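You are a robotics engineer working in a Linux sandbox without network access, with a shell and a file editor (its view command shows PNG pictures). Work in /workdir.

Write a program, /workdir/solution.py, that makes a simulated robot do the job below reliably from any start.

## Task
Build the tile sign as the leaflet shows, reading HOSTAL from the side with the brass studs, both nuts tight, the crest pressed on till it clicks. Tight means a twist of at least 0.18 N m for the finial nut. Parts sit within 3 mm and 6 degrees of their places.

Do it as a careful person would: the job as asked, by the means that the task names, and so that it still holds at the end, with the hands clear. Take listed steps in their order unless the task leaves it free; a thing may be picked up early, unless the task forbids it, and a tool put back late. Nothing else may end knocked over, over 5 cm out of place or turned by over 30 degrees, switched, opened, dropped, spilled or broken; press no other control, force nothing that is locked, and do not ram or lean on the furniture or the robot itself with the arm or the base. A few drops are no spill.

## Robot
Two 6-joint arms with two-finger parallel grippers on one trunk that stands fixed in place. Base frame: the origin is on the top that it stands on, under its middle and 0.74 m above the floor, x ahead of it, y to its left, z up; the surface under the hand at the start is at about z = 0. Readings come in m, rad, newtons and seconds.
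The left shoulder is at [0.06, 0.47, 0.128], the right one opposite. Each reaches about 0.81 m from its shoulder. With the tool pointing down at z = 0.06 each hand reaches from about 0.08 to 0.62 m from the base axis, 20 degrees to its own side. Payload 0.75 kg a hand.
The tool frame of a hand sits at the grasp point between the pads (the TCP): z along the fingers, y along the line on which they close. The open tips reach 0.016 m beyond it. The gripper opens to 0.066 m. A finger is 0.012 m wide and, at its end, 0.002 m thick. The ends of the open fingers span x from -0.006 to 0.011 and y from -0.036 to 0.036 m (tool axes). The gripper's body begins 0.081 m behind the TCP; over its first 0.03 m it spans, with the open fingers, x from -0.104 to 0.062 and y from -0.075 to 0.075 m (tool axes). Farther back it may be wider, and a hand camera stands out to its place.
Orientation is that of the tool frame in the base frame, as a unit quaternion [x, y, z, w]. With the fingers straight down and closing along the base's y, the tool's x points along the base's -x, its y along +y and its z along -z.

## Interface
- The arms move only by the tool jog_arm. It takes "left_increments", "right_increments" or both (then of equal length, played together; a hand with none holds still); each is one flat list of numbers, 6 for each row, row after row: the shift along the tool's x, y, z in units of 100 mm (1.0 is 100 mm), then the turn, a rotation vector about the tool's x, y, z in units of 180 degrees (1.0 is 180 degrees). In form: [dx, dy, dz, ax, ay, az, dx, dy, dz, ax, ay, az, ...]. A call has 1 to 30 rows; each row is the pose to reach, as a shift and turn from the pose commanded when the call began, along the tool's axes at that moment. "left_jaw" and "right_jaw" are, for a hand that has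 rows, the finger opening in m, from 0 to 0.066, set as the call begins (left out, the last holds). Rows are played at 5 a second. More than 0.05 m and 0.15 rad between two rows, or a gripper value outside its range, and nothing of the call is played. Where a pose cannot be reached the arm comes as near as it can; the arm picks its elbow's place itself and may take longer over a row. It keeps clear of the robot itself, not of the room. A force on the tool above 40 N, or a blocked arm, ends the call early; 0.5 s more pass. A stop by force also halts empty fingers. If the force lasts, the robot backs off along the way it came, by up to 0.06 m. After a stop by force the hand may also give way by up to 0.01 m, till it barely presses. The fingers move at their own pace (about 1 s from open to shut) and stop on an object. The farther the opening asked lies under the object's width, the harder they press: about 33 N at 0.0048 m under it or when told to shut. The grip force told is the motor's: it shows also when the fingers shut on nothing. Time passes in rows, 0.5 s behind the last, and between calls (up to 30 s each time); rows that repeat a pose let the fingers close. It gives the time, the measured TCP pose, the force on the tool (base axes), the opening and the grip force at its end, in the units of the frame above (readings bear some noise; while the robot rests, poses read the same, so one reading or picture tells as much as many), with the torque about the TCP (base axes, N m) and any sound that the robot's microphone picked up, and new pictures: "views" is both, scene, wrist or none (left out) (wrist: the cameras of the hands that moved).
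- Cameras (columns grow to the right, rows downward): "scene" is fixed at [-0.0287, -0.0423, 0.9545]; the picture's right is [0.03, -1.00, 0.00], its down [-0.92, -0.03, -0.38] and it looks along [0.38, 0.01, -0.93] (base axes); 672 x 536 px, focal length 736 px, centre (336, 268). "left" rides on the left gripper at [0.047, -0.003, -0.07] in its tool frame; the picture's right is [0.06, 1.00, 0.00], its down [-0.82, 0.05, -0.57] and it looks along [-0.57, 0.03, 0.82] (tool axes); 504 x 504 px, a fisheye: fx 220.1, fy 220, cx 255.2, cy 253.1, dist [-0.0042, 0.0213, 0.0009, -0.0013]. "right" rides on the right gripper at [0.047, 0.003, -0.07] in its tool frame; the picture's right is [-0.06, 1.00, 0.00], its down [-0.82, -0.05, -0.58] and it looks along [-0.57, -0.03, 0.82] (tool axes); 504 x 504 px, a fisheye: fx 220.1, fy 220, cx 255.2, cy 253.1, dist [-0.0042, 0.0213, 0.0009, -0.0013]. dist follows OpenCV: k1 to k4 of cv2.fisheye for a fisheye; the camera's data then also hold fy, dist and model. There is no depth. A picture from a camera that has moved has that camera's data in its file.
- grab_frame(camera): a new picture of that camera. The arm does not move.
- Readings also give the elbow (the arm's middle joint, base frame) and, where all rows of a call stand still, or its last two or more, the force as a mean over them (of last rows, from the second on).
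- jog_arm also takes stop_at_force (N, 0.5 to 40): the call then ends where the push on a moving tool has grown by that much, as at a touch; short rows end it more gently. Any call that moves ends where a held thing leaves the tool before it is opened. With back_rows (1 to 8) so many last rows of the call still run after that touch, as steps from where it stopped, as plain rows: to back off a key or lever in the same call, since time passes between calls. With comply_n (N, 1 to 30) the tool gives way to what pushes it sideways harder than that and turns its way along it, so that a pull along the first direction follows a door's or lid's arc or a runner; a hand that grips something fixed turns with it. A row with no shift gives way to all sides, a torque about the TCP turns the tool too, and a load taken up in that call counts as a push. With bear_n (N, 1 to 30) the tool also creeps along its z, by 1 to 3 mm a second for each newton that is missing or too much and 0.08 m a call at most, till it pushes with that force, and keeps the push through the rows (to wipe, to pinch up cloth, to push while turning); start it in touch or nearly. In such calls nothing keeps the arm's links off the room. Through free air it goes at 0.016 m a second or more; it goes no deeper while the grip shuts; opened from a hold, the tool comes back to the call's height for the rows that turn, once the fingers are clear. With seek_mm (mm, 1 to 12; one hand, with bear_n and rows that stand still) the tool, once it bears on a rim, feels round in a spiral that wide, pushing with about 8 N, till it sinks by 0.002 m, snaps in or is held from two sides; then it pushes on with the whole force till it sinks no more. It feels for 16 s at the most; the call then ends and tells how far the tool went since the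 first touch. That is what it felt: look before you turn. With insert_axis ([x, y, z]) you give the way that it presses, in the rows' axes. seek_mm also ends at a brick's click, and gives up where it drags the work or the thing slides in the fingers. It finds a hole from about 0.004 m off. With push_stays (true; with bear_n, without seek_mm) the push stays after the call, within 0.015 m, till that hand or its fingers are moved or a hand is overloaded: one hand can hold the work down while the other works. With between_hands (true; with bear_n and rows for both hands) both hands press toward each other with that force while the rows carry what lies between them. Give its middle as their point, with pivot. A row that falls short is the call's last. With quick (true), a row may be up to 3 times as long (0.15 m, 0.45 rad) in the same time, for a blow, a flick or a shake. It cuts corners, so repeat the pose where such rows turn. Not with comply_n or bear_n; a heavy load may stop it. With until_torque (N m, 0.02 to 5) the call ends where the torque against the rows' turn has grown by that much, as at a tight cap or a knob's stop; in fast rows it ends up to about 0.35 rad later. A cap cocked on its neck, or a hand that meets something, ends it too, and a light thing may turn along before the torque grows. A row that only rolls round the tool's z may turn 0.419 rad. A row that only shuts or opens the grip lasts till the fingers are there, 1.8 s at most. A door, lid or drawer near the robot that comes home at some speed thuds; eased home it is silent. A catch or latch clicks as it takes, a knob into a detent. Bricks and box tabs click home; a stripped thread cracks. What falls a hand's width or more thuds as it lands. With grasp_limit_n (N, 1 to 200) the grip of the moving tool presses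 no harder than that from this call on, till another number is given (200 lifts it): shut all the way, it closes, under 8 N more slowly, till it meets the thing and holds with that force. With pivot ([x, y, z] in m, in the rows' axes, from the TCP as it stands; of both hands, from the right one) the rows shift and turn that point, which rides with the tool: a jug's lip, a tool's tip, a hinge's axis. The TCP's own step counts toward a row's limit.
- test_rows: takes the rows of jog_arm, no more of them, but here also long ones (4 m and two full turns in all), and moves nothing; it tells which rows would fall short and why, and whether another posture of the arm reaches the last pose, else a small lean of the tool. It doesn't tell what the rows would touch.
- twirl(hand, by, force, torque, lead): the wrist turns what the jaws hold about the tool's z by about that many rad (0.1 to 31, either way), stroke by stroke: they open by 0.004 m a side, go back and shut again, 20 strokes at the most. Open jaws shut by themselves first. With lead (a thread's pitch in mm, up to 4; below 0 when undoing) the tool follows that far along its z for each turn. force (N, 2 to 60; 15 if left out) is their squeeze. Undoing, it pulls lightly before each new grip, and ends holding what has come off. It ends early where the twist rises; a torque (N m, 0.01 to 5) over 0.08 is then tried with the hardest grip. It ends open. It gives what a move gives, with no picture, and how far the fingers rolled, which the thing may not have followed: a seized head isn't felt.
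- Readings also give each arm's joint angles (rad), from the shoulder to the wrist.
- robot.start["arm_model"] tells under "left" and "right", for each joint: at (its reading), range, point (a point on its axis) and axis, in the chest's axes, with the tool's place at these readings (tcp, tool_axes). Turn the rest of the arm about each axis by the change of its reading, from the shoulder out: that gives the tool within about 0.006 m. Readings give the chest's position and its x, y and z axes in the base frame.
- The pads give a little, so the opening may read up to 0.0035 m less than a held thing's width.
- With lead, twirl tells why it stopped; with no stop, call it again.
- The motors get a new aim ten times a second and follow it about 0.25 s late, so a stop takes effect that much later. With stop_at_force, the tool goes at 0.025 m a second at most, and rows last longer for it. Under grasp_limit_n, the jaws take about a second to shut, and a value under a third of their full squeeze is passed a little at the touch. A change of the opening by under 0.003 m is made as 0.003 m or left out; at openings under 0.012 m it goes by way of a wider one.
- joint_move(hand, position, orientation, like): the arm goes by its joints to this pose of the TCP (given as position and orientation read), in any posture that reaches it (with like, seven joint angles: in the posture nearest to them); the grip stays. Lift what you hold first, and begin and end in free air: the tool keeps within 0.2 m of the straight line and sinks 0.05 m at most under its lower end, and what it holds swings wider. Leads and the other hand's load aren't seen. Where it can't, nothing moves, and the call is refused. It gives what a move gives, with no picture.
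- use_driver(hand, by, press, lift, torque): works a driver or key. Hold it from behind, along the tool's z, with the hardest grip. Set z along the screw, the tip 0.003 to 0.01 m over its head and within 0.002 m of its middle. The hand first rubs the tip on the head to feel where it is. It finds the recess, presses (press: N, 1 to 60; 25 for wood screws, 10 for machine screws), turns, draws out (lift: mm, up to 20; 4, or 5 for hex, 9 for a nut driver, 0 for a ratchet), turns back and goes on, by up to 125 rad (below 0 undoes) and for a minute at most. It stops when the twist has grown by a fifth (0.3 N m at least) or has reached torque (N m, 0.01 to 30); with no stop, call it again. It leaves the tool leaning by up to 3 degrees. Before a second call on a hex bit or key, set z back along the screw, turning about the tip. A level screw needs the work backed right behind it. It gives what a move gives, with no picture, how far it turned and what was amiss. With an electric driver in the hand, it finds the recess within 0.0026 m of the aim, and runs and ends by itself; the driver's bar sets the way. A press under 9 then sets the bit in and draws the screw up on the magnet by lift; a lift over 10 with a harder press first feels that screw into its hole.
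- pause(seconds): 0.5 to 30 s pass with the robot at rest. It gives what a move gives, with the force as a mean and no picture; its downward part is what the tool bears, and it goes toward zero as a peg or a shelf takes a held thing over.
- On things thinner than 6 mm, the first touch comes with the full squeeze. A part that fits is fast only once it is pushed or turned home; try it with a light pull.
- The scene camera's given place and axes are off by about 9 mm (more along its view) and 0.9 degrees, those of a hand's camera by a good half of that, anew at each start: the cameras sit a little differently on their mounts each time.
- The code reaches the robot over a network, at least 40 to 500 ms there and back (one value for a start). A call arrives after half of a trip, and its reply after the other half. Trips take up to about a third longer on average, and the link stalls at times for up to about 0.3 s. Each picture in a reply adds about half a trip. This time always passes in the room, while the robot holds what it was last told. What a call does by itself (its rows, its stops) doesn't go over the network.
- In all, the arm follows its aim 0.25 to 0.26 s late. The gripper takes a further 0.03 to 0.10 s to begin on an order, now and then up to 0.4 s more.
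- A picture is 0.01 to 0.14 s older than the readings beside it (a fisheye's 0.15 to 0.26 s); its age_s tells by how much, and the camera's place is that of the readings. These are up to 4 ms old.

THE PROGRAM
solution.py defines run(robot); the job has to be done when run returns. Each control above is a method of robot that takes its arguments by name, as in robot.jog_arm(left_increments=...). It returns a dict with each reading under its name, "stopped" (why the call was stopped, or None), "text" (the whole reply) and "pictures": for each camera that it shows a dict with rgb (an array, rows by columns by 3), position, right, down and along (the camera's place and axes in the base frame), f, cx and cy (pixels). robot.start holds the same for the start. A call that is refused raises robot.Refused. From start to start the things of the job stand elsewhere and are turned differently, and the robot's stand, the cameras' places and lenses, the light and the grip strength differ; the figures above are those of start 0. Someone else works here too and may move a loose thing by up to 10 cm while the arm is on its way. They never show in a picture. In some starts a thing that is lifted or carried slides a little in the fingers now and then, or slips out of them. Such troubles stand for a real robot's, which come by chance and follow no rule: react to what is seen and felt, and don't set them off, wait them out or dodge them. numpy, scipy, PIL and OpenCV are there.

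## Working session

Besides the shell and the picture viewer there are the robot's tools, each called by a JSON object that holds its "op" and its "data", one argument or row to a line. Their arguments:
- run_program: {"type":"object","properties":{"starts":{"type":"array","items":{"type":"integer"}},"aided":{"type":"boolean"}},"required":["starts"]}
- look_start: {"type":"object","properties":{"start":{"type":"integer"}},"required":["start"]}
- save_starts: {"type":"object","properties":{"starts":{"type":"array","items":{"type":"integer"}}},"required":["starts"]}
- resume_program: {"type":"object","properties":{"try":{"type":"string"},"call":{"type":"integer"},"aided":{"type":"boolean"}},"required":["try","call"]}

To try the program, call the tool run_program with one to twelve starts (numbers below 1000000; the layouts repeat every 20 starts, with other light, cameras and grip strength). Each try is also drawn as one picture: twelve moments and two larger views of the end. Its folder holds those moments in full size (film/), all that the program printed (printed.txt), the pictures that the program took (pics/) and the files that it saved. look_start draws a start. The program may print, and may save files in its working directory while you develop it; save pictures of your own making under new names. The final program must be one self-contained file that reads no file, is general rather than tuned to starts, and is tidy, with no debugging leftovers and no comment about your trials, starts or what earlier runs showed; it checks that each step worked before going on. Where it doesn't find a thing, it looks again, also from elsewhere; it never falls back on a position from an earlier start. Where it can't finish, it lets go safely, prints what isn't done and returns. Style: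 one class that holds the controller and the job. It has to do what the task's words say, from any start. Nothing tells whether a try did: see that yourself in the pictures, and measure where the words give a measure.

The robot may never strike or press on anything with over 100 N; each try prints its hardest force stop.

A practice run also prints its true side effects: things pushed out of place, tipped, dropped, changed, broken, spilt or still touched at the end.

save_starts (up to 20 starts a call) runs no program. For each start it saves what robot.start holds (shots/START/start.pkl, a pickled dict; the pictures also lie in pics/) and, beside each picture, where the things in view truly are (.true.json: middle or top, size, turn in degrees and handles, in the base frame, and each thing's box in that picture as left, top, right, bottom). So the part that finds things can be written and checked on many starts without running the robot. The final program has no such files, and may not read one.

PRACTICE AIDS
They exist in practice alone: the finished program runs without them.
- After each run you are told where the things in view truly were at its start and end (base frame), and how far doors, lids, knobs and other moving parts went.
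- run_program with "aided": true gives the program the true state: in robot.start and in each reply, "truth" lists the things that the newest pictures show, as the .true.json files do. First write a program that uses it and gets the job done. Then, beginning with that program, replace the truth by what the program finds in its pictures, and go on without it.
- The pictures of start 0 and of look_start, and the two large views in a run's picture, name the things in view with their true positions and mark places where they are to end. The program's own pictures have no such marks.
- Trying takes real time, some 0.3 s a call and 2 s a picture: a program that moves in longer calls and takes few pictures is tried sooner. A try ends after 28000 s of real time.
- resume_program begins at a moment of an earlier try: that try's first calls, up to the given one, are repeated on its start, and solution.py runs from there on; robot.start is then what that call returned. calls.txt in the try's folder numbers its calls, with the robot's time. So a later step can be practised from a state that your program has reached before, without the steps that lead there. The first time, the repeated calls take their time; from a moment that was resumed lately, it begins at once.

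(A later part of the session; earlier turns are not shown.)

View /workdir/v/m0.jpg

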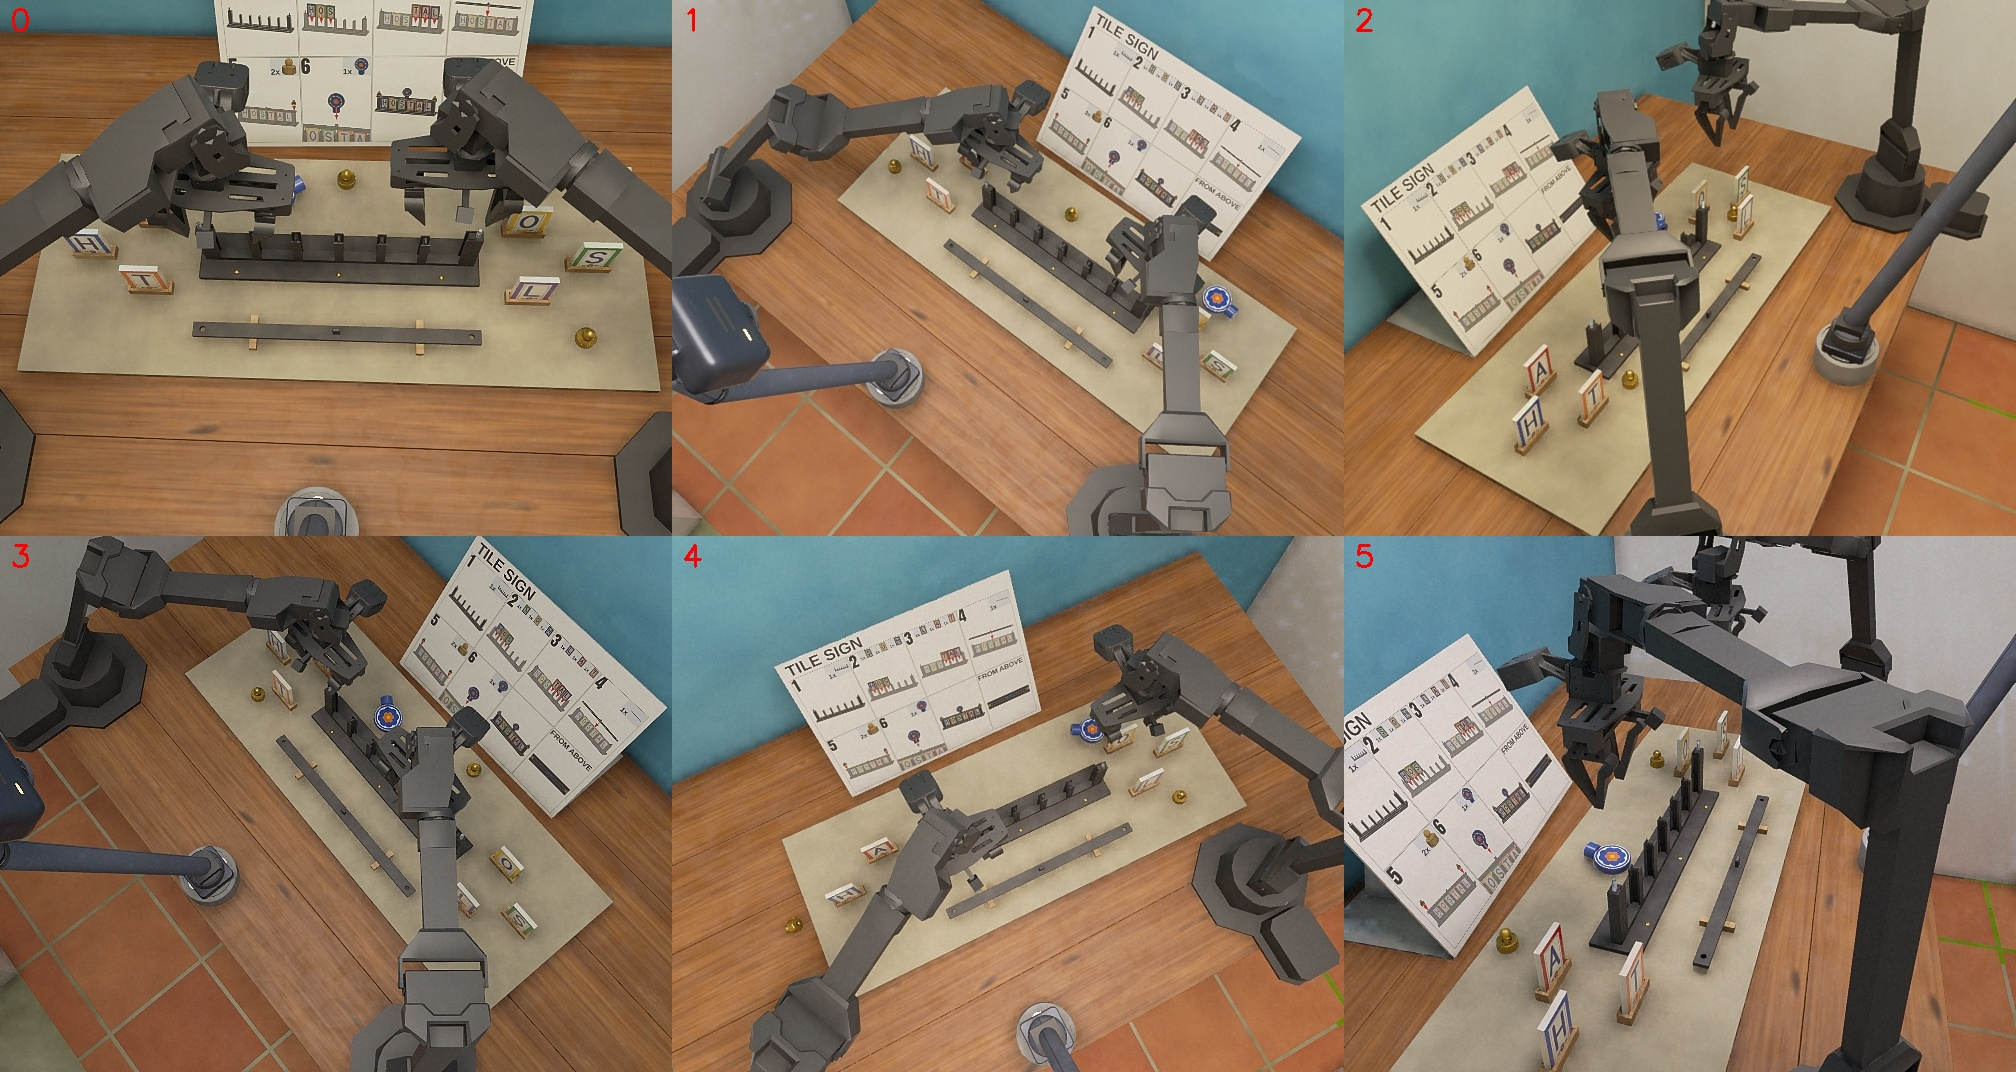

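View /workdir/v/m1.jpg

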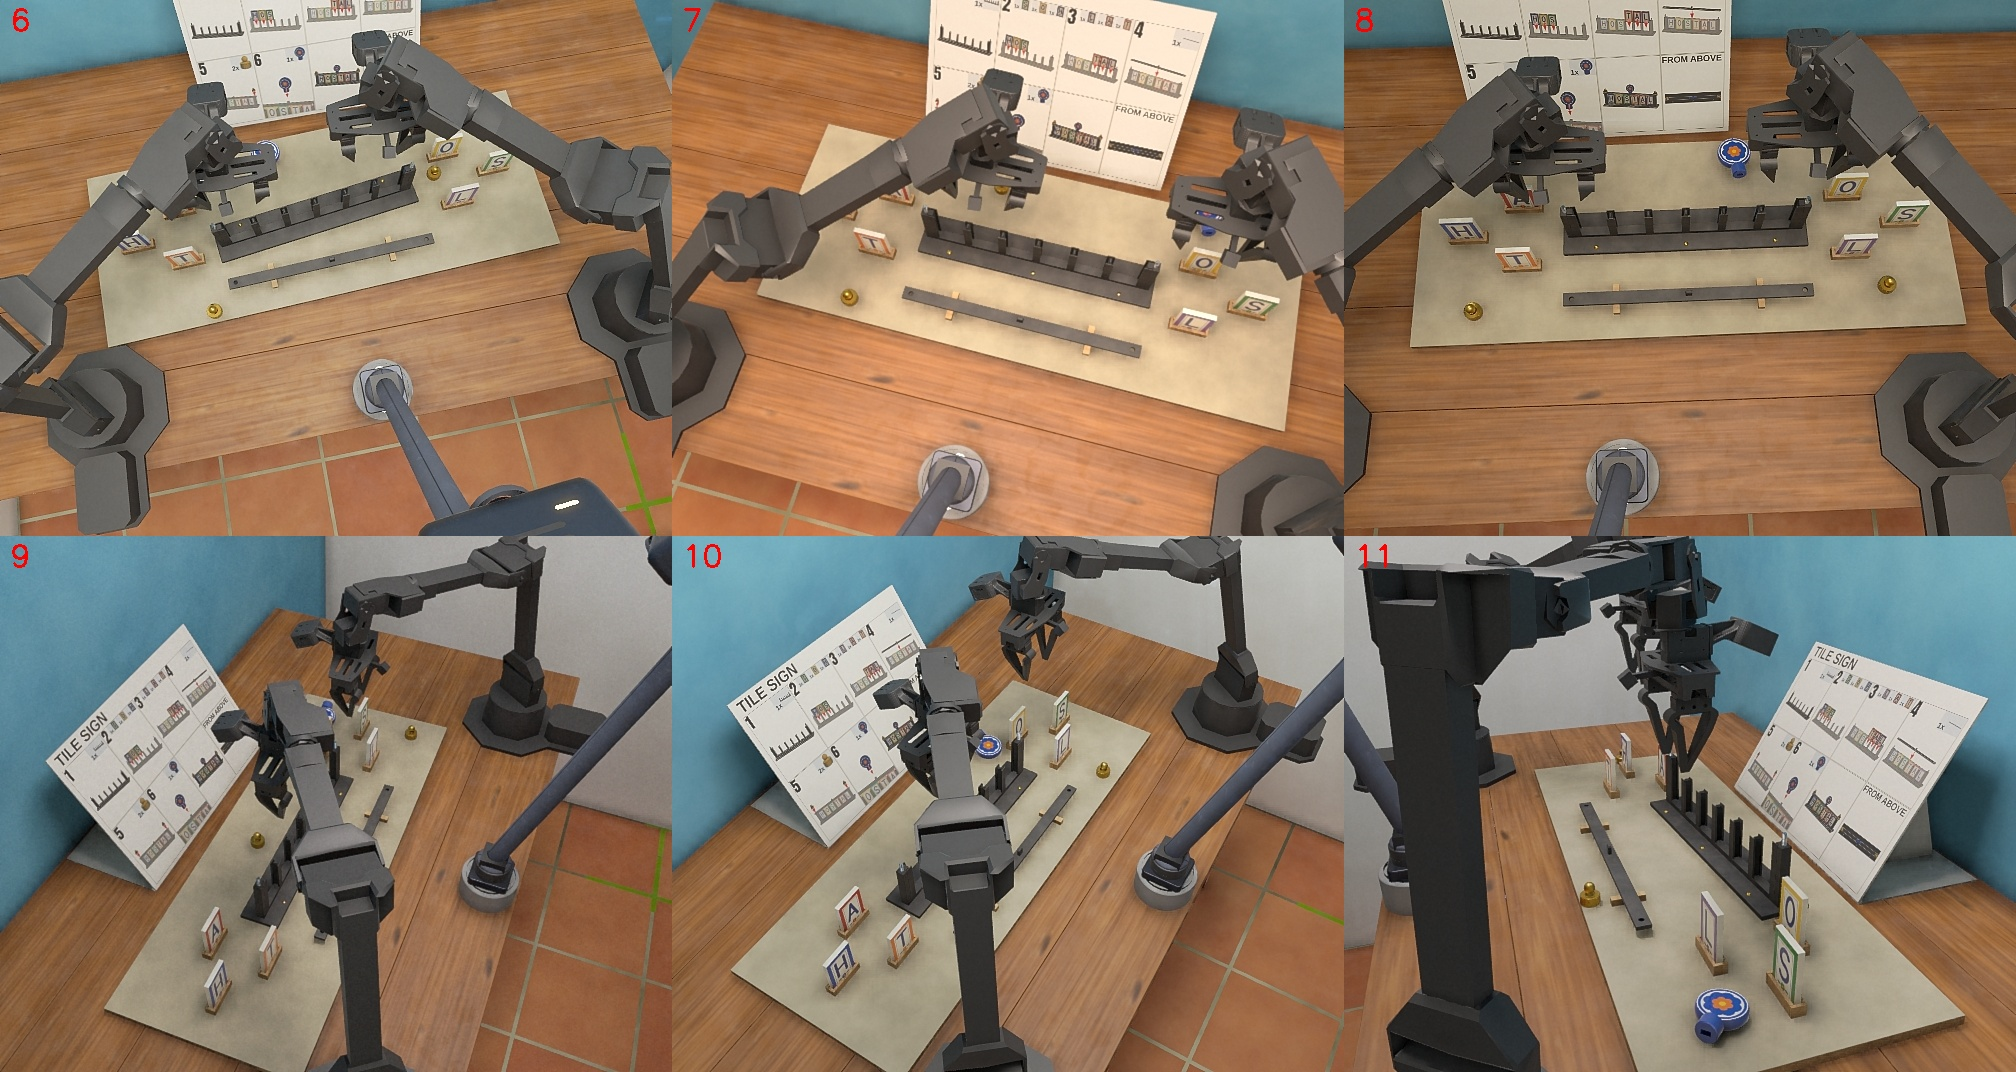

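View /workdir/v/m2.jpg

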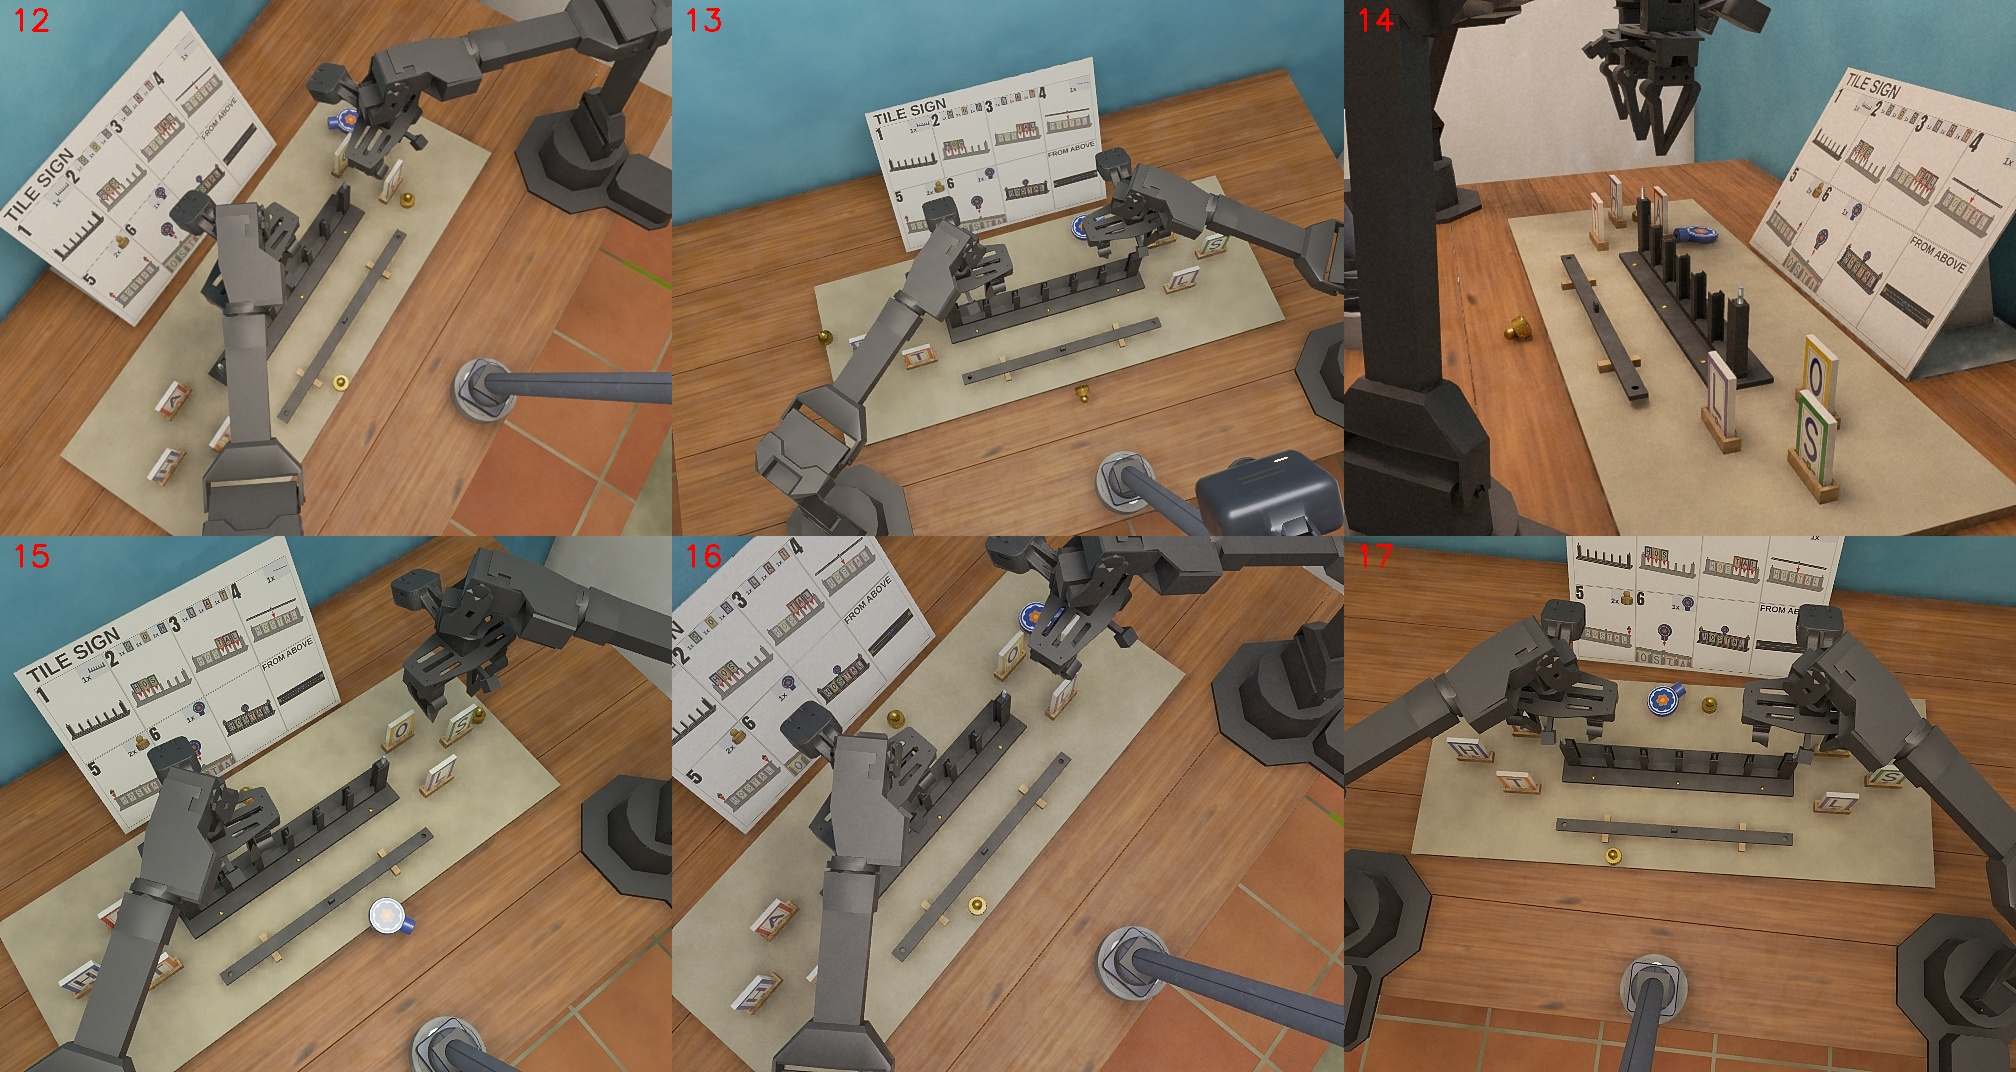

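```bash
cd /workdir; python3 -c "
import pickle, json, numpy as np, cv2
for s in range(20):
    t=json.load(open(f'shots/{s}/pics/000_scene.true.json'))['things']
    b=[x for x in t if 'board' in x['name']][0]
    a=np.radians(b['yaw']+90);R=np.array([[np.cos(a),np.sin(a)],[-np.sin(a),np.cos(a)]])
    print(s,' | '.join(f\"{x['name'].split()[0]} {np.round(R@(np.array(x['centre'][:2])-b['centre'][:2]),3)} z{x['centre'][2]} y{x['yaw']:.0f} t{x['tilt']} {x['foot_top_z']}\" for x in t if x['name'].split()[0] in('finial','flower','sign') or x['tilt']))
    for x in t:
        if set(x)-{'name','centre','size','yaw','tilt','foot_top_z','box'}: print(x)
d=pickle.load(open('shots/14/start.pkl','rb'))
im=d['pictures']['scene']['rgb'][:,:,::-1]
cv2.imwrite('v/a.png',cv2.resize(im[50:520,130:672],None,fx=2.5,fy=2.5,interpolation=cv2.INTER_CUBIC))
"
```

```text
0 sign [0.005 0.   ] z0.067 y-90 t0 [0.012, 0.121] | finial [ 0.128 -0.006] z0.027 y121 t0 [0.012, 0.042] | finial [-0.098 -0.329] z0.027 y8 t0 [0.012, 0.042] | flower [0.101 0.086] z0.022 y-149 t97 [0.006, 0.038]
1 sign [ 0.005 -0.   ] z0.067 y-89 t0 [0.012, 0.121] | finial [-0.04   0.376] z0.027 y119 t0 [0.012, 0.042] | finial [0.091 0.038] z0.027 y-59 t0 [0.012, 0.042] | flower [ 0.115 -0.282] z0.022 y172 t97 [0.006, 0.038]
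2 sign [0.005 0.   ] z0.067 y-93 t0 [0.012, 0.121] | finial [-0.063  0.179] z0.027 y3 t0 [0.012, 0.042] | finial [-0.005 -0.284] z0.027 y-60 t0 [0.012, 0.042] | flower [ 0.121 -0.183] z0.022 y63 t97 [0.006, 0.038]
3 sign [0.005 0.   ] z0.067 y-91 t0 [0.012, 0.121] | finial [-0.081  0.291] z0.027 y-81 t0 [0.012, 0.042] | finial [ 0.136 -0.085] z0.027 y-36 t0 [0.012, 0.042] | flower [0.084 0.1  ] z0.022 y-37 t97 [0.006, 0.038]
4 sign [0.005 0.   ] z0.067 y-91 t0 [0.012, 0.121] | finial [0.003 0.457] z0.011 y111 t116 [-0.01, 0.031] | finial [-0.097 -0.307] z0.027 y-104 t0 [0.012, 0.042] | flower [ 0.106 -0.214] z0.022 y-27 t97 [0.006, 0.038]
5 sign [ 0.005 -0.001] z0.067 y-93 t0 [0.012, 0.121] | finial [0.138 0.221] z0.027 y-91 t0 [0.012, 0.042] | finial [ 0.103 -0.257] z0.027 y-142 t0 [0.012, 0.042] | flower [0.08  0.031] z0.022 y-102 t97 [0.006, 0.038]
6 sign [-0.01   0.007] z0.067 y97 t0 [0.012, 0.121] | finial [-0.147  0.223] z0.027 y170 t0 [0.012, 0.042] | finial [ 0.022 -0.228] z0.027 y86 t0 [0.012, 0.042] | flower [0.126 0.078] z0.022 y74 t97 [0.006, 0.038]
7 sign [0.005 0.   ] z0.067 y-91 t0 [0.012, 0.121] | finial [-0.136  0.27 ] z0.027 y-49 t0 [0.012, 0.042] | finial [0.118 0.089] z0.027 y67 t0 [0.012, 0.042] | flower [ 0.153 -0.252] z0.021 y101 t100 [0.001, 0.04]
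8 sign [0.005 0.   ] z0.067 y-90 t0 [0.012, 0.121] | finial [-0.119  0.325] z0.027 y9 t0 [0.012, 0.042] | finial [-0.098 -0.306] z0.027 y-119 t0 [0.012, 0.042] | flower [ 0.129 -0.086] z0.022 y100 t97 [0.006, 0.038]
9 sign [ 0.005 -0.   ] z0.067 y-89 t0 [0.012, 0.121] | finial [0.082 0.031] z0.027 y76 t0 [0.012, 0.042] | finial [-0.096 -0.362] z0.027 y71 t0 [0.012, 0.042] | flower [ 0.099 -0.351] z0.022 y-172 t97 [0.006, 0.038]
10 sign [ 0.005 -0.001] z0.067 y-91 t0 [0.012, 0.121] | finial [0.082 0.006] z0.027 y177 t0 [0.012, 0.042] | finial [-0.132 -0.264] z0.027 y113 t0 [0.012, 0.042] | flower [ 0.098 -0.205] z0.022 y-117 t97 [0.006, 0.038]
11 sign [ 0.057 -0.012] z0.067 y-85 t0 [0.012, 0.121] | finial [0.012 0.4  ] z0.027 y18 t0 [0.012, 0.042] | finial [-0.152 -0.096] z0.027 y-18 t0 [0.012, 0.042] | flower [-0.072 -0.349] z0.022 y137 t97 [0.006, 0.038]
12 sign [ 0.005 -0.   ] z0.067 y-89 t0 [0.012, 0.121] | finial [-0.153  0.091] z0.027 y-74 t0 [0.012, 0.042] | finial [-0.082 -0.25 ] z0.027 y32 t0 [0.012, 0.042] | flower [ 0.093 -0.33 ] z0.022 y-47 t97 [0.006, 0.038]
13 sign [0.005 0.   ] z0.067 y-90 t0 [0.012, 0.121] | finial [0.048 0.417] z0.027 y-156 t0 [0.012, 0.042] | finial [-0.192 -0.012] z0.011 y72 t116 [-0.012, 0.033] | flower [ 0.128 -0.128] z0.022 y-167 t97 [0.005, 0.038]
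14 sign [0.005 0.   ] z0.067 y-90 t0 [0.012, 0.121] | finial [0.043 0.338] z0.027 y29 t0 [0.012, 0.042] | finial [-0.2    0.015] z0.011 y-78 t116 [-0.012, 0.033] | flower [0.1  0.22] z0.022 y96 t97 [0.006, 0.038]
15 sign [0.005 0.   ] z0.067 y-90 t0 [0.012, 0.121] | finial [0.117 0.003] z0.027 y-103 t0 [0.012, 0.042] | finial [ 0.011 -0.392] z0.027 y174 t0 [0.012, 0.042] | flower [-0.175 -0.059] z0.017 y120 t82 [-0.002, 0.035]
16 sign [ 0.005 -0.   ] z0.067 y-89 t0 [0.012, 0.121] | finial [ 0.13  -0.075] z0.027 y19 t0 [0.012, 0.042] | finial [-0.145  0.066] z0.027 y163 t0 [0.012, 0.042] | flower [ 0.064 -0.347] z0.022 y134 t97 [0.006, 0.038]
17 sign [0.005 0.001] z0.067 y-87 t0 [0.012, 0.121] | finial [-0.149  0.096] z0.027 y95 t0 [0.012, 0.042] | finial [ 0.124 -0.046] z0.027 y171 t0 [0.012, 0.042] | flower [0.13  0.029] z0.022 y-137 t97 [0.006, 0.038]
18 sign [ 0.005 -0.   ] z0.067 y-88 t0 [0.012, 0.121] | finial [0.125 0.226] z0.027 y113 t0 [0.012, 0.042] | finial [-0.012 -0.459] z0.011 y112 t116 [-0.01, 0.031] | flower [0.107 0.085] z0.022 y89 t97 [0.006, 0.038]
19 sign [-0.041  0.021] z0.067 y-89 t0 [0.012, 0.121] | finial [0.035 0.148] z0.027 y-116 t0 [0.012, 0.042] | finial [0.054 0.073] z0.027 y-178 t0 [0.012, 0.042] | flower [ 0.114 -0.208] z0.022 y-171 t97 [0.006, 0.038]
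```

View /workdir/v/a.png

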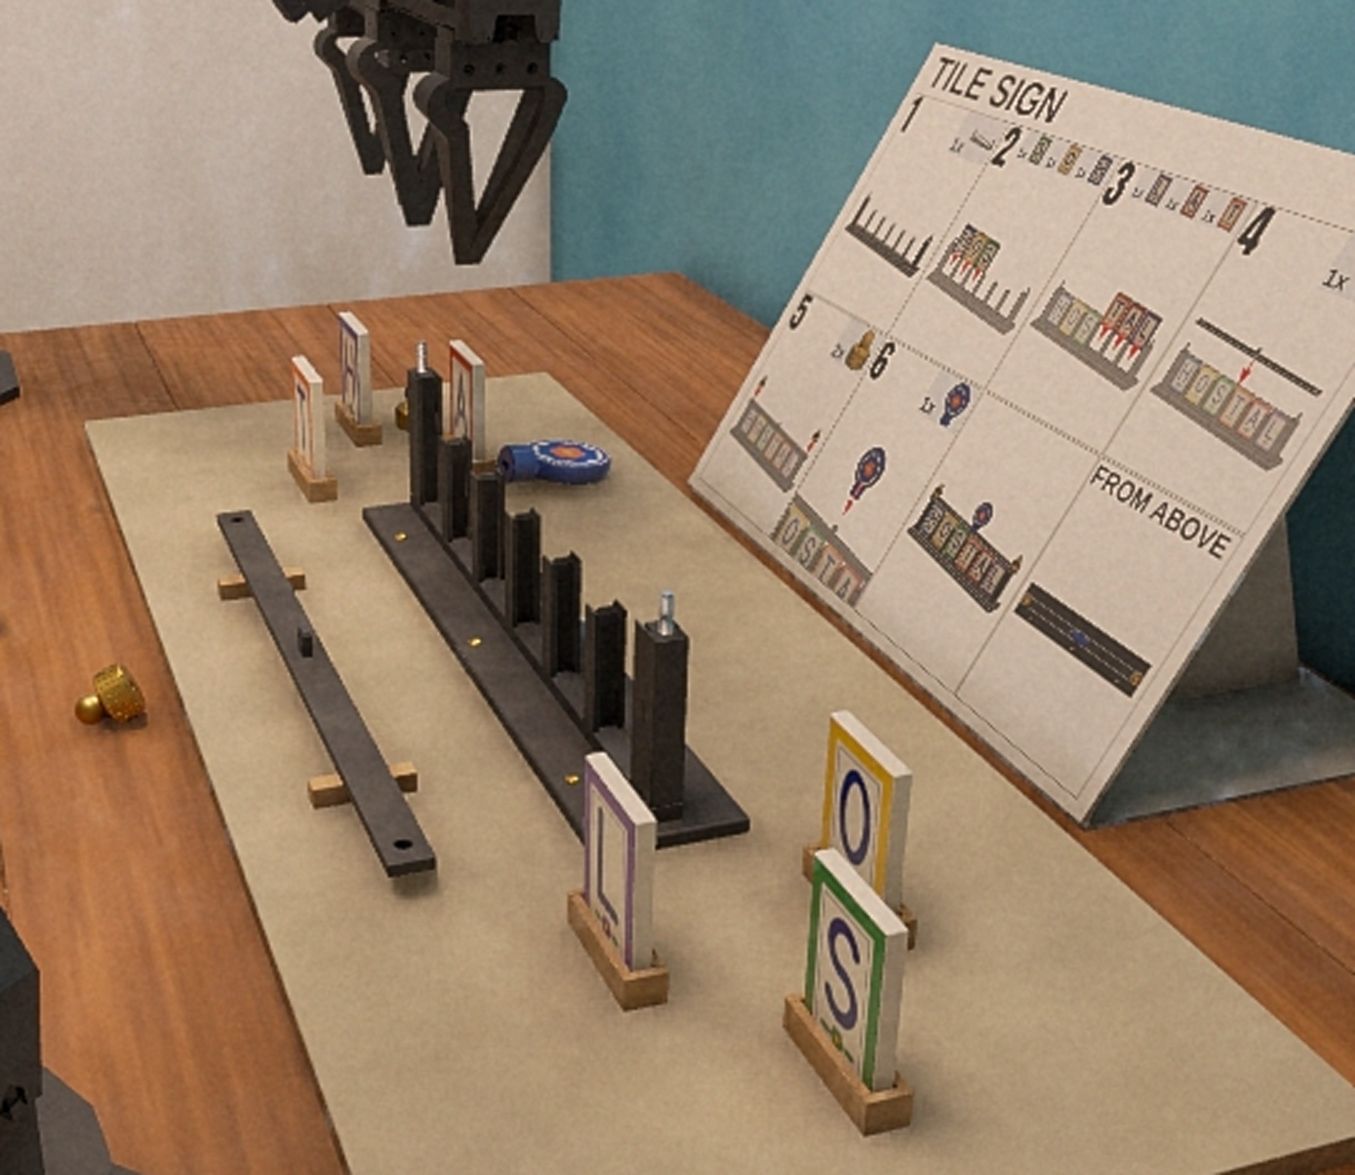

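```bash
cd /workdir; cat > solution.py <<'EOF'
import numpy as np, pickle, time
from scipy.spatial.transform import Rotation as Rot

def run(robot):
    log=[]
    st={'r':robot.start}
    cmd={}
    for h in ('left','right'):
        cmd[h]=(np.array(robot.start[h+'_position']),Rot.from_quat(robot.start[h+'_orientation']).as_matrix())
    def tool(yaw,tilt=0,tdir=0):
        R=np.diag([-1.,1,-1])
        R=Rot.from_euler('z',yaw,degrees=True).as_matrix()@R
        a=np.radians(tdir)
        return Rot.from_rotvec(np.radians(tilt)*np.array([np.sin(a),-np.cos(a),0])).as_matrix()@R
    def go(h,p,R,views=None,jaw=None,show=False):
        p0,R0=cmd[h]; p=np.array(p,float)
        d=R0.T@(p-p0); w=Rot.from_matrix(R0.T@R).as_rotvec()
        n=int(max(2,np.ceil(np.linalg.norm(d)/0.03),np.ceil(np.linalg.norm(w)/0.12)))
        rows=[np.r_[d*k/n*10,w*k/n/np.pi] for k in range(1,n+1)]
        rows+= [rows[-1]]*3
        kw={h+'_increments':[float(x) for x in np.ravel(rows)]}
        if views: kw['views']=views
        if jaw is not None: kw[h+'_jaw']=jaw
        t=time.time()
        r=robot.jog_arm(**kw)
        cmd[h]=(p,R)
        Rm=Rot.from_quat(r[h+'_orientation']).as_matrix()
        print(h,p,'err',np.round((np.array(r[h+'_position'])-p)*1000,1),np.round(np.degrees(Rot.from_matrix(Rm@R.T).as_rotvec()),1),r[h+'_wrist_force'],r['stopped'],r['clock'],round(time.time()-t,1))
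        if show: print(r['text']); print(list(r))
        log.append((h,p,R,dict(r)))
        return r
    go('right',[0.25,-0.35,0.25],tool(0),show=True)
    go('left',[0.30,0.1,0.20],tool(0),'both',show=True)
    go('left',[0.30,0.1,0.15],tool(0),'wrist')
    go('left',[0.35,0.12,0.16],tool(0),'wrist')
    go('left',[0.35,0.12,0.16],tool(90),'wrist')
    go('left',[0.35,0.06,0.13],tool(90),'wrist')
    go('left',[0.35,0.06,0.16],tool(90),'wrist')
    go('left',[0.35,0.12,0.16],tool(0),'wrist')
    go('left',[0.35,0.12,0.16],tool(-90),'wrist')
    go('left',[0.35,0.06,0.13],tool(-90),'wrist')
    go('left',[0.35,0.06,0.13],tool(-90),'wrist',jaw=0.008)
    go('left',[0.35,0.06,0.13],tool(-90),'wrist',jaw=0.0)
    go('left',[0.35,0.12,0.20],tool(-90),'wrist',jaw=0.066)
    go('left',[0.305,0.242,0.15],tool(-90),'wrist')
    go('left',[0.305,0.242,0.115],tool(-90),'wrist')
    go('left',[0.305,0.242,0.15],tool(0),'wrist')
    go('left',[0.28,0.242,0.115],tool(0),'wrist')
    go('left',[0.3,0.15,0.2],tool(0))
    go('left',[0.452,0.073,0.15],tool(0),'wrist')
    go('left',[0.452,0.073,0.08],tool(0),'wrist')
    go('left',[0.40,0.1,0.2],tool(0))
    go('left',[0.24,0.13,0.15],tool(0),'wrist')
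    go('left',[0.23,0.13,0.08],tool(0),'wrist')
    go('left',[0.23,0.0,0.08],tool(0),'wrist')
    go('right',[0.253,-0.342,0.14],tool(0),'wrist')
    go('right',[0.253,-0.342,0.11],tool(0),'wrist')
    r=robot.test_rows(left_increments=[0,-3,0,0,0,0]); print(r['text'] if isinstance(r,dict) else r)
    r=robot.grab_frame(camera='left'); print(r['text'],list(r))
    r=robot.joint_move(hand='right',position=[0.25,-0.3,0.2],orientation=[0,1,0,0]); print(r['text'])
    pickle.dump(log,open('log.pkl','wb'))
EOF
```

```text
(no output)
```

{"op": "run_program", "data": {
  "starts": [0],
  "aided": true
}}

```text
start 0: the program ran to its end; ended at 71 s after 29 calls; force stops 0; side effects: none; picture: runs/003_start0/film.png
truly, at the start (base frame, m): sign stand middle [0.356, -0.013, 0.067], turned -90.0 degrees; blue letter tile middle [0.355, 0.327, 0.05], turned -90.0 degrees; yellow letter tile middle [0.407, -0.268, 0.05], turned -90.0 degrees; green letter tile middle [0.357, -0.353, 0.05], turned -90.0 degrees; orange letter tile middle [0.305, 0.242, 0.05], turned -90.0 degrees; red letter tile middle [0.405, 0.242, 0.05], turned -90.0 degrees; purple letter tile middle [0.307, -0.268, 0.05], turned -90.0 degrees; top bar middle [0.246, -0.014, 0.032], turned -90.0 degrees; finial nut middle [0.479, -0.019, 0.027], turned 121.0 degrees; finial nut middle [0.253, -0.342, 0.027], turned 8.0 degrees; flower crest middle [0.452, 0.073, 0.022], turned -149.0 degrees; beige work board middle [0.351, -0.013, 0.013], turned -90.0 degrees; tile sign leaflet middle [0.642, -0.049, 0.133], turned -88.0 degrees
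truly, at the end (base frame, m): sign stand middle [0.356, -0.013, 0.067], turned -90.0 degrees; blue letter tile middle [0.355, 0.327, 0.05], turned -90.0 degrees; yellow letter tile middle [0.407, -0.268, 0.05], turned -90.0 degrees; green letter tile middle [0.357, -0.353, 0.05], turned -90.0 degrees; orange letter tile middle [0.305, 0.242, 0.05], turned -90.0 degrees; red letter tile middle [0.405, 0.242, 0.05], turned -90.0 degrees; purple letter tile middle [0.307, -0.268, 0.05], turned -90.0 degrees; top bar middle [0.246, -0.014, 0.032], turned -90.0 degrees; finial nut middle [0.479, -0.019, 0.027], turned 121.0 degrees; finial nut middle [0.253, -0.342, 0.027], turned 8.0 degrees; flower crest middle [0.452, 0.073, 0.022], turned -149.0 degrees; beige work board middle [0.351, -0.013, 0.013], turned -90.0 degrees; tile sign leaflet middle [0.642, -0.049, 0.133], turned -88.0 degrees

left [0.35 0.06 0.13] err [-0.5  2.9  0.3] [-0.   0.3 -0. ] [-2.5, 4.2, -0.7] None 28.6 1.0
left [0.35 0.06 0.13] err [-0.7  2.1  0.3] [-0.2  0.3 -0. ] [-1.6, 2.9, 0.1] None 31.4 1.0
left [0.35 0.06 0.13] err [0.1 2.3 0.4] [-0.1  0.1 -0. ] [-1.2, 1.5, -0.4] None 33.5 1.0
left [0.35 0.12 0.2 ] err [-0.7 -3.3 -6.4] [0.1 0.6 0.1] [3.0, -3.2, 0.5] None 35.9 0.9
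left [0.305 0.242 0.15 ] err [-0.4 -3.2 -0.8] [-0.2  0.5  0.1] [2.2, -2.2, 0.8] None 38.5 1.0
left [0.305 0.242 0.115] err [ 0.1 -1.7  5.1] [-0.9 -0.2 -0. ] [-1.5, -0.1, 1.0] None 40.5 0.9
left [0.305 0.242 0.15 ] err [-2.8  1.2 -6. ] [ 0.2  0.9 -0.2] [-0.3, -0.1, -1.0] None 44.9 1.6
left [0.28  0.242 0.115] err [ 0.8 -0.7 -0.4] [-0.2  0.3  0.2] [2.0, -1.8, -0.3] None 46.9 0.9
left [0.3  0.15 0.2 ] err [-0.1  3.5  0.8] [-0.2  0.2  0.1] [-1.5, 2.5, -0.5] None 49.5 0.7
left [0.452 0.073 0.15 ] err [-2.6 -0.1  2.8] [0.  0.3 0.1] [-5.3, 4.9, -1.4] None 52.1 1.1
left [0.452 0.073 0.08 ] err [ -1.7  -1.2 -10.2] [0.6 1.  0.2] [4.7, -5.1, 0.9] None 54.4 0.9
left [0.4 0.1 0.2] err [ 1.3 -0.1 -7.6] [0.5 0.8 0.1] [3.6, -4.5, 1.7] None 56.9 0.7
left [0.24 0.13 0.15] err [ 1.1 -1.1 -2.5] [0.2 0.2 0.1] [1.9, -1.9, 0.2] None 59.5 1.1
left [0.23 0.13 0.08] err [ 2.9 -1.5  5.5] [-0.8 -0.5  0.2] [0.5, 0.4, 1.6] None 61.8 1.0
left [0.23 0.   0.08] err [1.4 2.9 0.7] [ 0.1 -0.1  0.2] [-1.1, 3.8, -0.6] None 64.3 1.1
right [ 0.253 -0.342  0.14 ] err [2.1 0.4 3.8] [ 0.7 -0.6  0.2] [0.8, -0.1, 1.1] None 66.7 1.1
right [ 0.253 -0.342  0.11 ] err [2.4 0.7 3.5] [ 0.7 -0.6  0.2] [1.2, -0.7, 1.2] None 68.7 0.8
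left hand would fall short: row 1 (row 1: the arm is stretched; short by 0.211 m and 0.0 rad; no clear posture reaches the last pose from here)
taken ['stopped', 'text', 'taken', 'truth', 'pictures']
clock: 71.0
left_position: [0.2313, 0.0022, 0.0807]
left_orientation: [-0.001, 1.0, 0.0, 0.001]
left_wrist_force: [-2.1, 2.2, -0.7]
left_wrist_torque: [-0.06, 0.02, -0.04]
left_opening: 0.066
left_grip_force: 0.2
left_joint angles: [1.22, 0.548, 0.0, 1.267, -0.002, 1.326, 1.222]
left_elbow: [0.131, 0.2749, 0.3533]
right_position: [0.2477, -0.3031, 0.1933]
right_orientation: [-0.001, 1.0, -0.005, -0.008]
right_wrist_force: [-1.0, -1.7, -1.0]
right_wrist_torque: [0.0, 0.03, 0.05]
right_opening: 0.066
right_grip_force: 0.0
right_joint angles: [0.724, -0.337, 0.0, 2.033, 0.003, 1.463, 0.721]
right_elbow: [0.0279, -0.4978, 0.4309]
chest position: [-0.0001, 0.0001, 0.128]
chest axes: [[1.0, 0.0, 0.0], [0.0, 1.0, 0.0], [0.0, 0.0, 1.0]]
```

```bash
cd /workdir; ls runs runs/*/ | head -50
```

```text
runs:
002_start1
003_start0

runs/002_start1/:
pics

runs/003_start0/:
calls.txt
film
film.png
log.pkl
pics
printed.txt
solution.py
```

```bash
cd /workdir; head -c 5000 runs/003_start0/printed.txt; head -5 runs/003_start0/calls.txt | cut -c1-300; ls runs/003_start0/pics runs/003_start0/film; python3 -c "
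import pickle,cv2,numpy as np
L=pickle.load(open('runs/003_start0/log.pkl','rb'))
ims=[]
for i,(h,p,R,r) in enumerate(L):
    if h in r['pictures']:
        im=r['pictures'][h]['rgb'][:,:,::-1].copy(); cv2.putText(im,str(i),(5,25),0,.8,(0,0,255),2); ims.append(im)
print(len(ims))
while len(ims)%12: ims.append(ims[0]*0)
for g in range(len(ims)//12):
    cv2.imwrite(f'v/m{g}.jpg',np.vstack([np.hstack(ims[g*12+k*4:g*12+k*4+4]) for k in range(3)]))
"
```

```text
right [ 0.25 -0.35  0.25] err [0.7 1.4 1.3] [ 0.3 -0.2  0.3] [1.2, 1.7, 0.4] None 2.9 0.7
clock: 2.9
left_position: [0.2716, 0.0979, 0.2802]
left_orientation: [0.003, 1.0, 0.011, -0.007]
left_wrist_force: [-1.4, 1.7, -2.6]
left_mean force: [-1.17, 1.81, -1.63]
left_wrist_torque: [-0.02, -0.03, -0.01]
left_opening: 0.066
left_grip_force: 0.0
left_joint angles: [1.052, 0.297, 0.0, 0.995, 0.002, 1.876, 1.047]
left_elbow: [0.1319, 0.344, 0.397]
right_position: [0.2507, -0.3486, 0.2513]
right_orientation: [-0.003, 1.0, 0.003, 0.002]
right_wrist_force: [1.2, 1.7, 0.4]
right_mean force: [1.43, 1.12, 1.3]
right_wrist_torque: [0.02, -0.07, -0.05]
right_opening: 0.066
right_grip_force: 0.1
right_joint angles: [0.564, -0.44, 0.0, 1.923, 0.002, 1.653, 0.559]
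right_elbow: [-0.0022, -0.5089, 0.425]
right joints allow a turn about the tool's z of: [2.443, -3.491]
chest position: [-0.0001, 0.0001, 0.128]
chest axes: [[1.0, 0.0, 0.0], [0.0, 1.0, 0.0], [0.0, 0.0, 1.0]]
['stopped', 'text', 'clock', 'left_position', 'left_orientation', 'left_wrist_force', 'left_mean force', 'left_wrist_torque', 'left_opening', 'left_grip_force', 'left_joint angles', 'left_elbow', 'right_position', 'right_orientation', 'right_wrist_force', 'right_mean force', 'right_wrist_torque', 'right_opening', 'right_grip_force', 'right_joint angles', 'right_elbow', "right joints allow a turn about the tool's z of", 'chest position', 'chest axes', 'truth', 'pictures']
left [0.3 0.1 0.2] err [-0.9 -3.6 -1. ] [0.2 0.2 0. ] [1.2, -3.8, 1.7] None 4.9 1.2
clock: 4.9
left_position: [0.2991, 0.0964, 0.199]
left_orientation: [0.0, 1.0, 0.002, -0.002]
left_wrist_force: [1.2, -3.8, 1.7]
left_mean force: [1.1, -2.44, 0.84]
left_wrist_torque: [0.04, 0.01, 0.01]
left_opening: 0.066
left_grip_force: 0.0
left_joint angles: [1.0, 0.297, 0.0, 1.271, 0.002, 1.58, 1.0]
left_elbow: [0.138, 0.348, 0.3981]
right_position: [0.2506, -0.3488, 0.2511]
right_orientation: [-0.003, 1.0, 0.002, 0.002]
right_wrist_force: [1.2, 1.2, 1.3]
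right_mean force: [1.17, 1.7, 1.17]
right_wrist_torque: [-0.07, -0.08, -0.03]
right_opening: 0.066
right_grip_force: 0.1
right_joint angles: [0.564, -0.44, 0.0, 1.925, 0.002, 1.653, 0.559]
right_elbow: [-0.0019, -0.51, 0.425]
left joints allow a turn about the tool's z of: [4.014, -1.92]
chest position: [-0.0001, 0.0001, 0.128]
chest axes: [[1.0, 0.0, 0.0], [0.0, 1.0, 0.0], [0.0, 0.0, 1.0]]
['stopped', 'text', 'clock', 'left_position', 'left_orientation', 'left_wrist_force', 'left_mean force', 'left_wrist_torque', 'left_opening', 'left_grip_force', 'left_joint angles', 'left_elbow', 'right_position', 'right_orientation', 'right_wrist_force', 'right_mean force', 'right_wrist_torque', 'right_opening', 'right_grip_force', 'right_joint angles', 'right_elbow', "left joints allow a turn about the tool's z of", 'chest position', 'chest axes', 'truth', 'pictures']
left [0.3  0.1  0.15] err [-1.  -3.4  4.9] [-0.5 -0.2  0. ] [0.2, -1.2, 0.3] None 7.1 0.9
left [0.35 0.12 0.16] err [-2.5  1.4  1.3] [-0.1  0.2  0.1] [-2.7, 3.3, -1.3] None 9.1 0.9
left [0.35 0.12 0.16] err [-1.5 -1.   0.6] [-0.5  0.2 -0.5] [-1.1, 0.8, 1.2] None 13.5 1.8
left [0.35 0.06 0.13] err [-0.1  2.6  1. ] [-0.2  0.2  0. ] [-2.5, 3.5, -1.3] None 15.7 1.0
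left [0.35 0.06 0.16] err [-0.1  2.2 -1.3] [-0.1  0.2  0. ] [-2.7, 3.6, -1.3] None 17.6 1.0
left [0.35 0.12 0.16] err [-0.2 -1.8 -6.1] [0.5 0.8 0.3] [3.1, -3.8, 0.9] None 22.0 1.4
left [0.35 0.12 0.16] err [-0.4 -0.8 -5.6] [ 0.4  0.7 -0.2] [1.1, -1.6, 0.3] None 26.4 1.6
left [0.35 0.06 0.13] err [-0.5  2.9  0.3] [-0.   0.3 -0. ] [-2.5, 4.2, -0.7] None 28.6 1.0
left [0.35 0.06 0.13] err [-0.7  2.1  0.3] [-0.2  0.3 -0. ] [-1.6, 2.9, 0.1] None 31.4 1.0
left [0.35 0.06 0.13] err [0.1 2.3 0.4] [-0.1  0.1 -0. ] [-1.2, 1.5, -0.4] None 33.5 1.0
left [0.35 0.12 0.2 ] err [-0.7 -3.3 -6.4] [0.1 0.6 0.1] [3.0, -3.2, 0.5] None 35.9 0.9
left [0.305 0.242 0.15 ] err [-0.4 -3.2 -0.8] [-0.2  0.5  0.1] [2.2, -2.2, 0.8] None 38.5 1.0
left [0.305 0.242 0.115] err [ 0.1 -1.7  5.1] [-0.9 -0.2 -0. ] [-1.5, -0.1, 1.0] None 40.5 0.9
left [0.305 0.242 0.15 ] err [-2.8  1.2 -6. ] [ 0.2  0.9 -0.2] [-0.3, -0.1, -1.0] None 44.9 1.6
left [0.28  0.242 0.115] err [ 0.8 -0.7 -0.4] [-0.2  0.3  0.2] [2.0, -1.8, -0.3] None 46.9 0.9
left [0.3  0.15 0.2 ] err [-0.1  3.5  0.8] [-0.2  0.2  0.1] [-1.5, 2.5, -0.5] None 49.5 0.7
left [0.452 0.073 0.15 ] err [-2.6 -0.1  2.8] [0.  0.3 0.1] [-5.3, 4.9, -1.4] None 52.1 1.1
left [0.452 0.073 0.08 ] err [ -1.7  -1.2 -10.2] [0.6 1.  0.2] [4.7, -5.1, 0.9] None 54.4 0.9
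left [0.4 0.1 0.2] err [ 1.3 -0.1 -7.6] [0.5 0.8 0.1] [3.6, -4.5, 1.7] None 56.9 0.7
left [0.24 0.13 0.15] err [ 1.1 -1.1 -2.5] [0.2 0.2 0.1] [1.9, -1.9, 0.2] None 59.5 1.1
left [0.23 0.13 0.08] err [ 2.9 -1.5  5.5] [-0.8 -0.5  0.2] [0.5, 0.4, 1.6] None 61.8 1.0
left [0.23 0.   0.08] err [1.4 2.9 0.7] [ 0.1 -0.1  0.2] [-1.1, 3.8, -0.6] None 64.3 1.1
right [ 0.253 -0.342  0.14 ] err [2.1 0.4 3.8] [ 0.7 -0.6  0.2] [0.8, -0.1, 1.1] None 66.7 1.1
right [ 0.253 -0.342  0.11 ] err [2.4 0.1 2.9 s jog_arm
2 4.9 s jog_arm
3 7.1 s jog_arm
4 9.1 s jog_arm
5 13.5 s jog_arm
runs/003_start0/film:
00_0s.png
01_5s.png
02_13s.png
03_22s.png
04_29s.png
05_36s.png
06_36s.png
07_45s.png
08_52s.png
09_60s.png
10_67s.png
11_71s.png

runs/003_start0/pics:
000_left.json
000_left.png
000_right.json
000_right.png
000_scene.json
000_scene.png
002_left.json
002_left.png
002_scene.json
002_scene.png
003_left.json
003_left.png
004_left.json
004_left.png
005_left.json
005_left.png
007_left.json
007_left.png
008_left.json
008_left.png
009_left.json
009_left.png
011_left.json
011_left.png
012_left.json
012_left.png
014_left.json
014_left.png
015_left.json
015_left.png
016_left.json
016_left.png
018_left.json
018_left.png
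019_left.json
019_left.png
020_left.json
020_left.png
022_left.json
022_left.png
024_left.json
024_left.png
026_left.json
026_left.png
028_left.json
028_left.png
030_left.json
030_left.png
031_left.json
031_left.png
032_right.json
032_right.png
034_right.json
034_right.png
036_left.json
036_left.png
23
```

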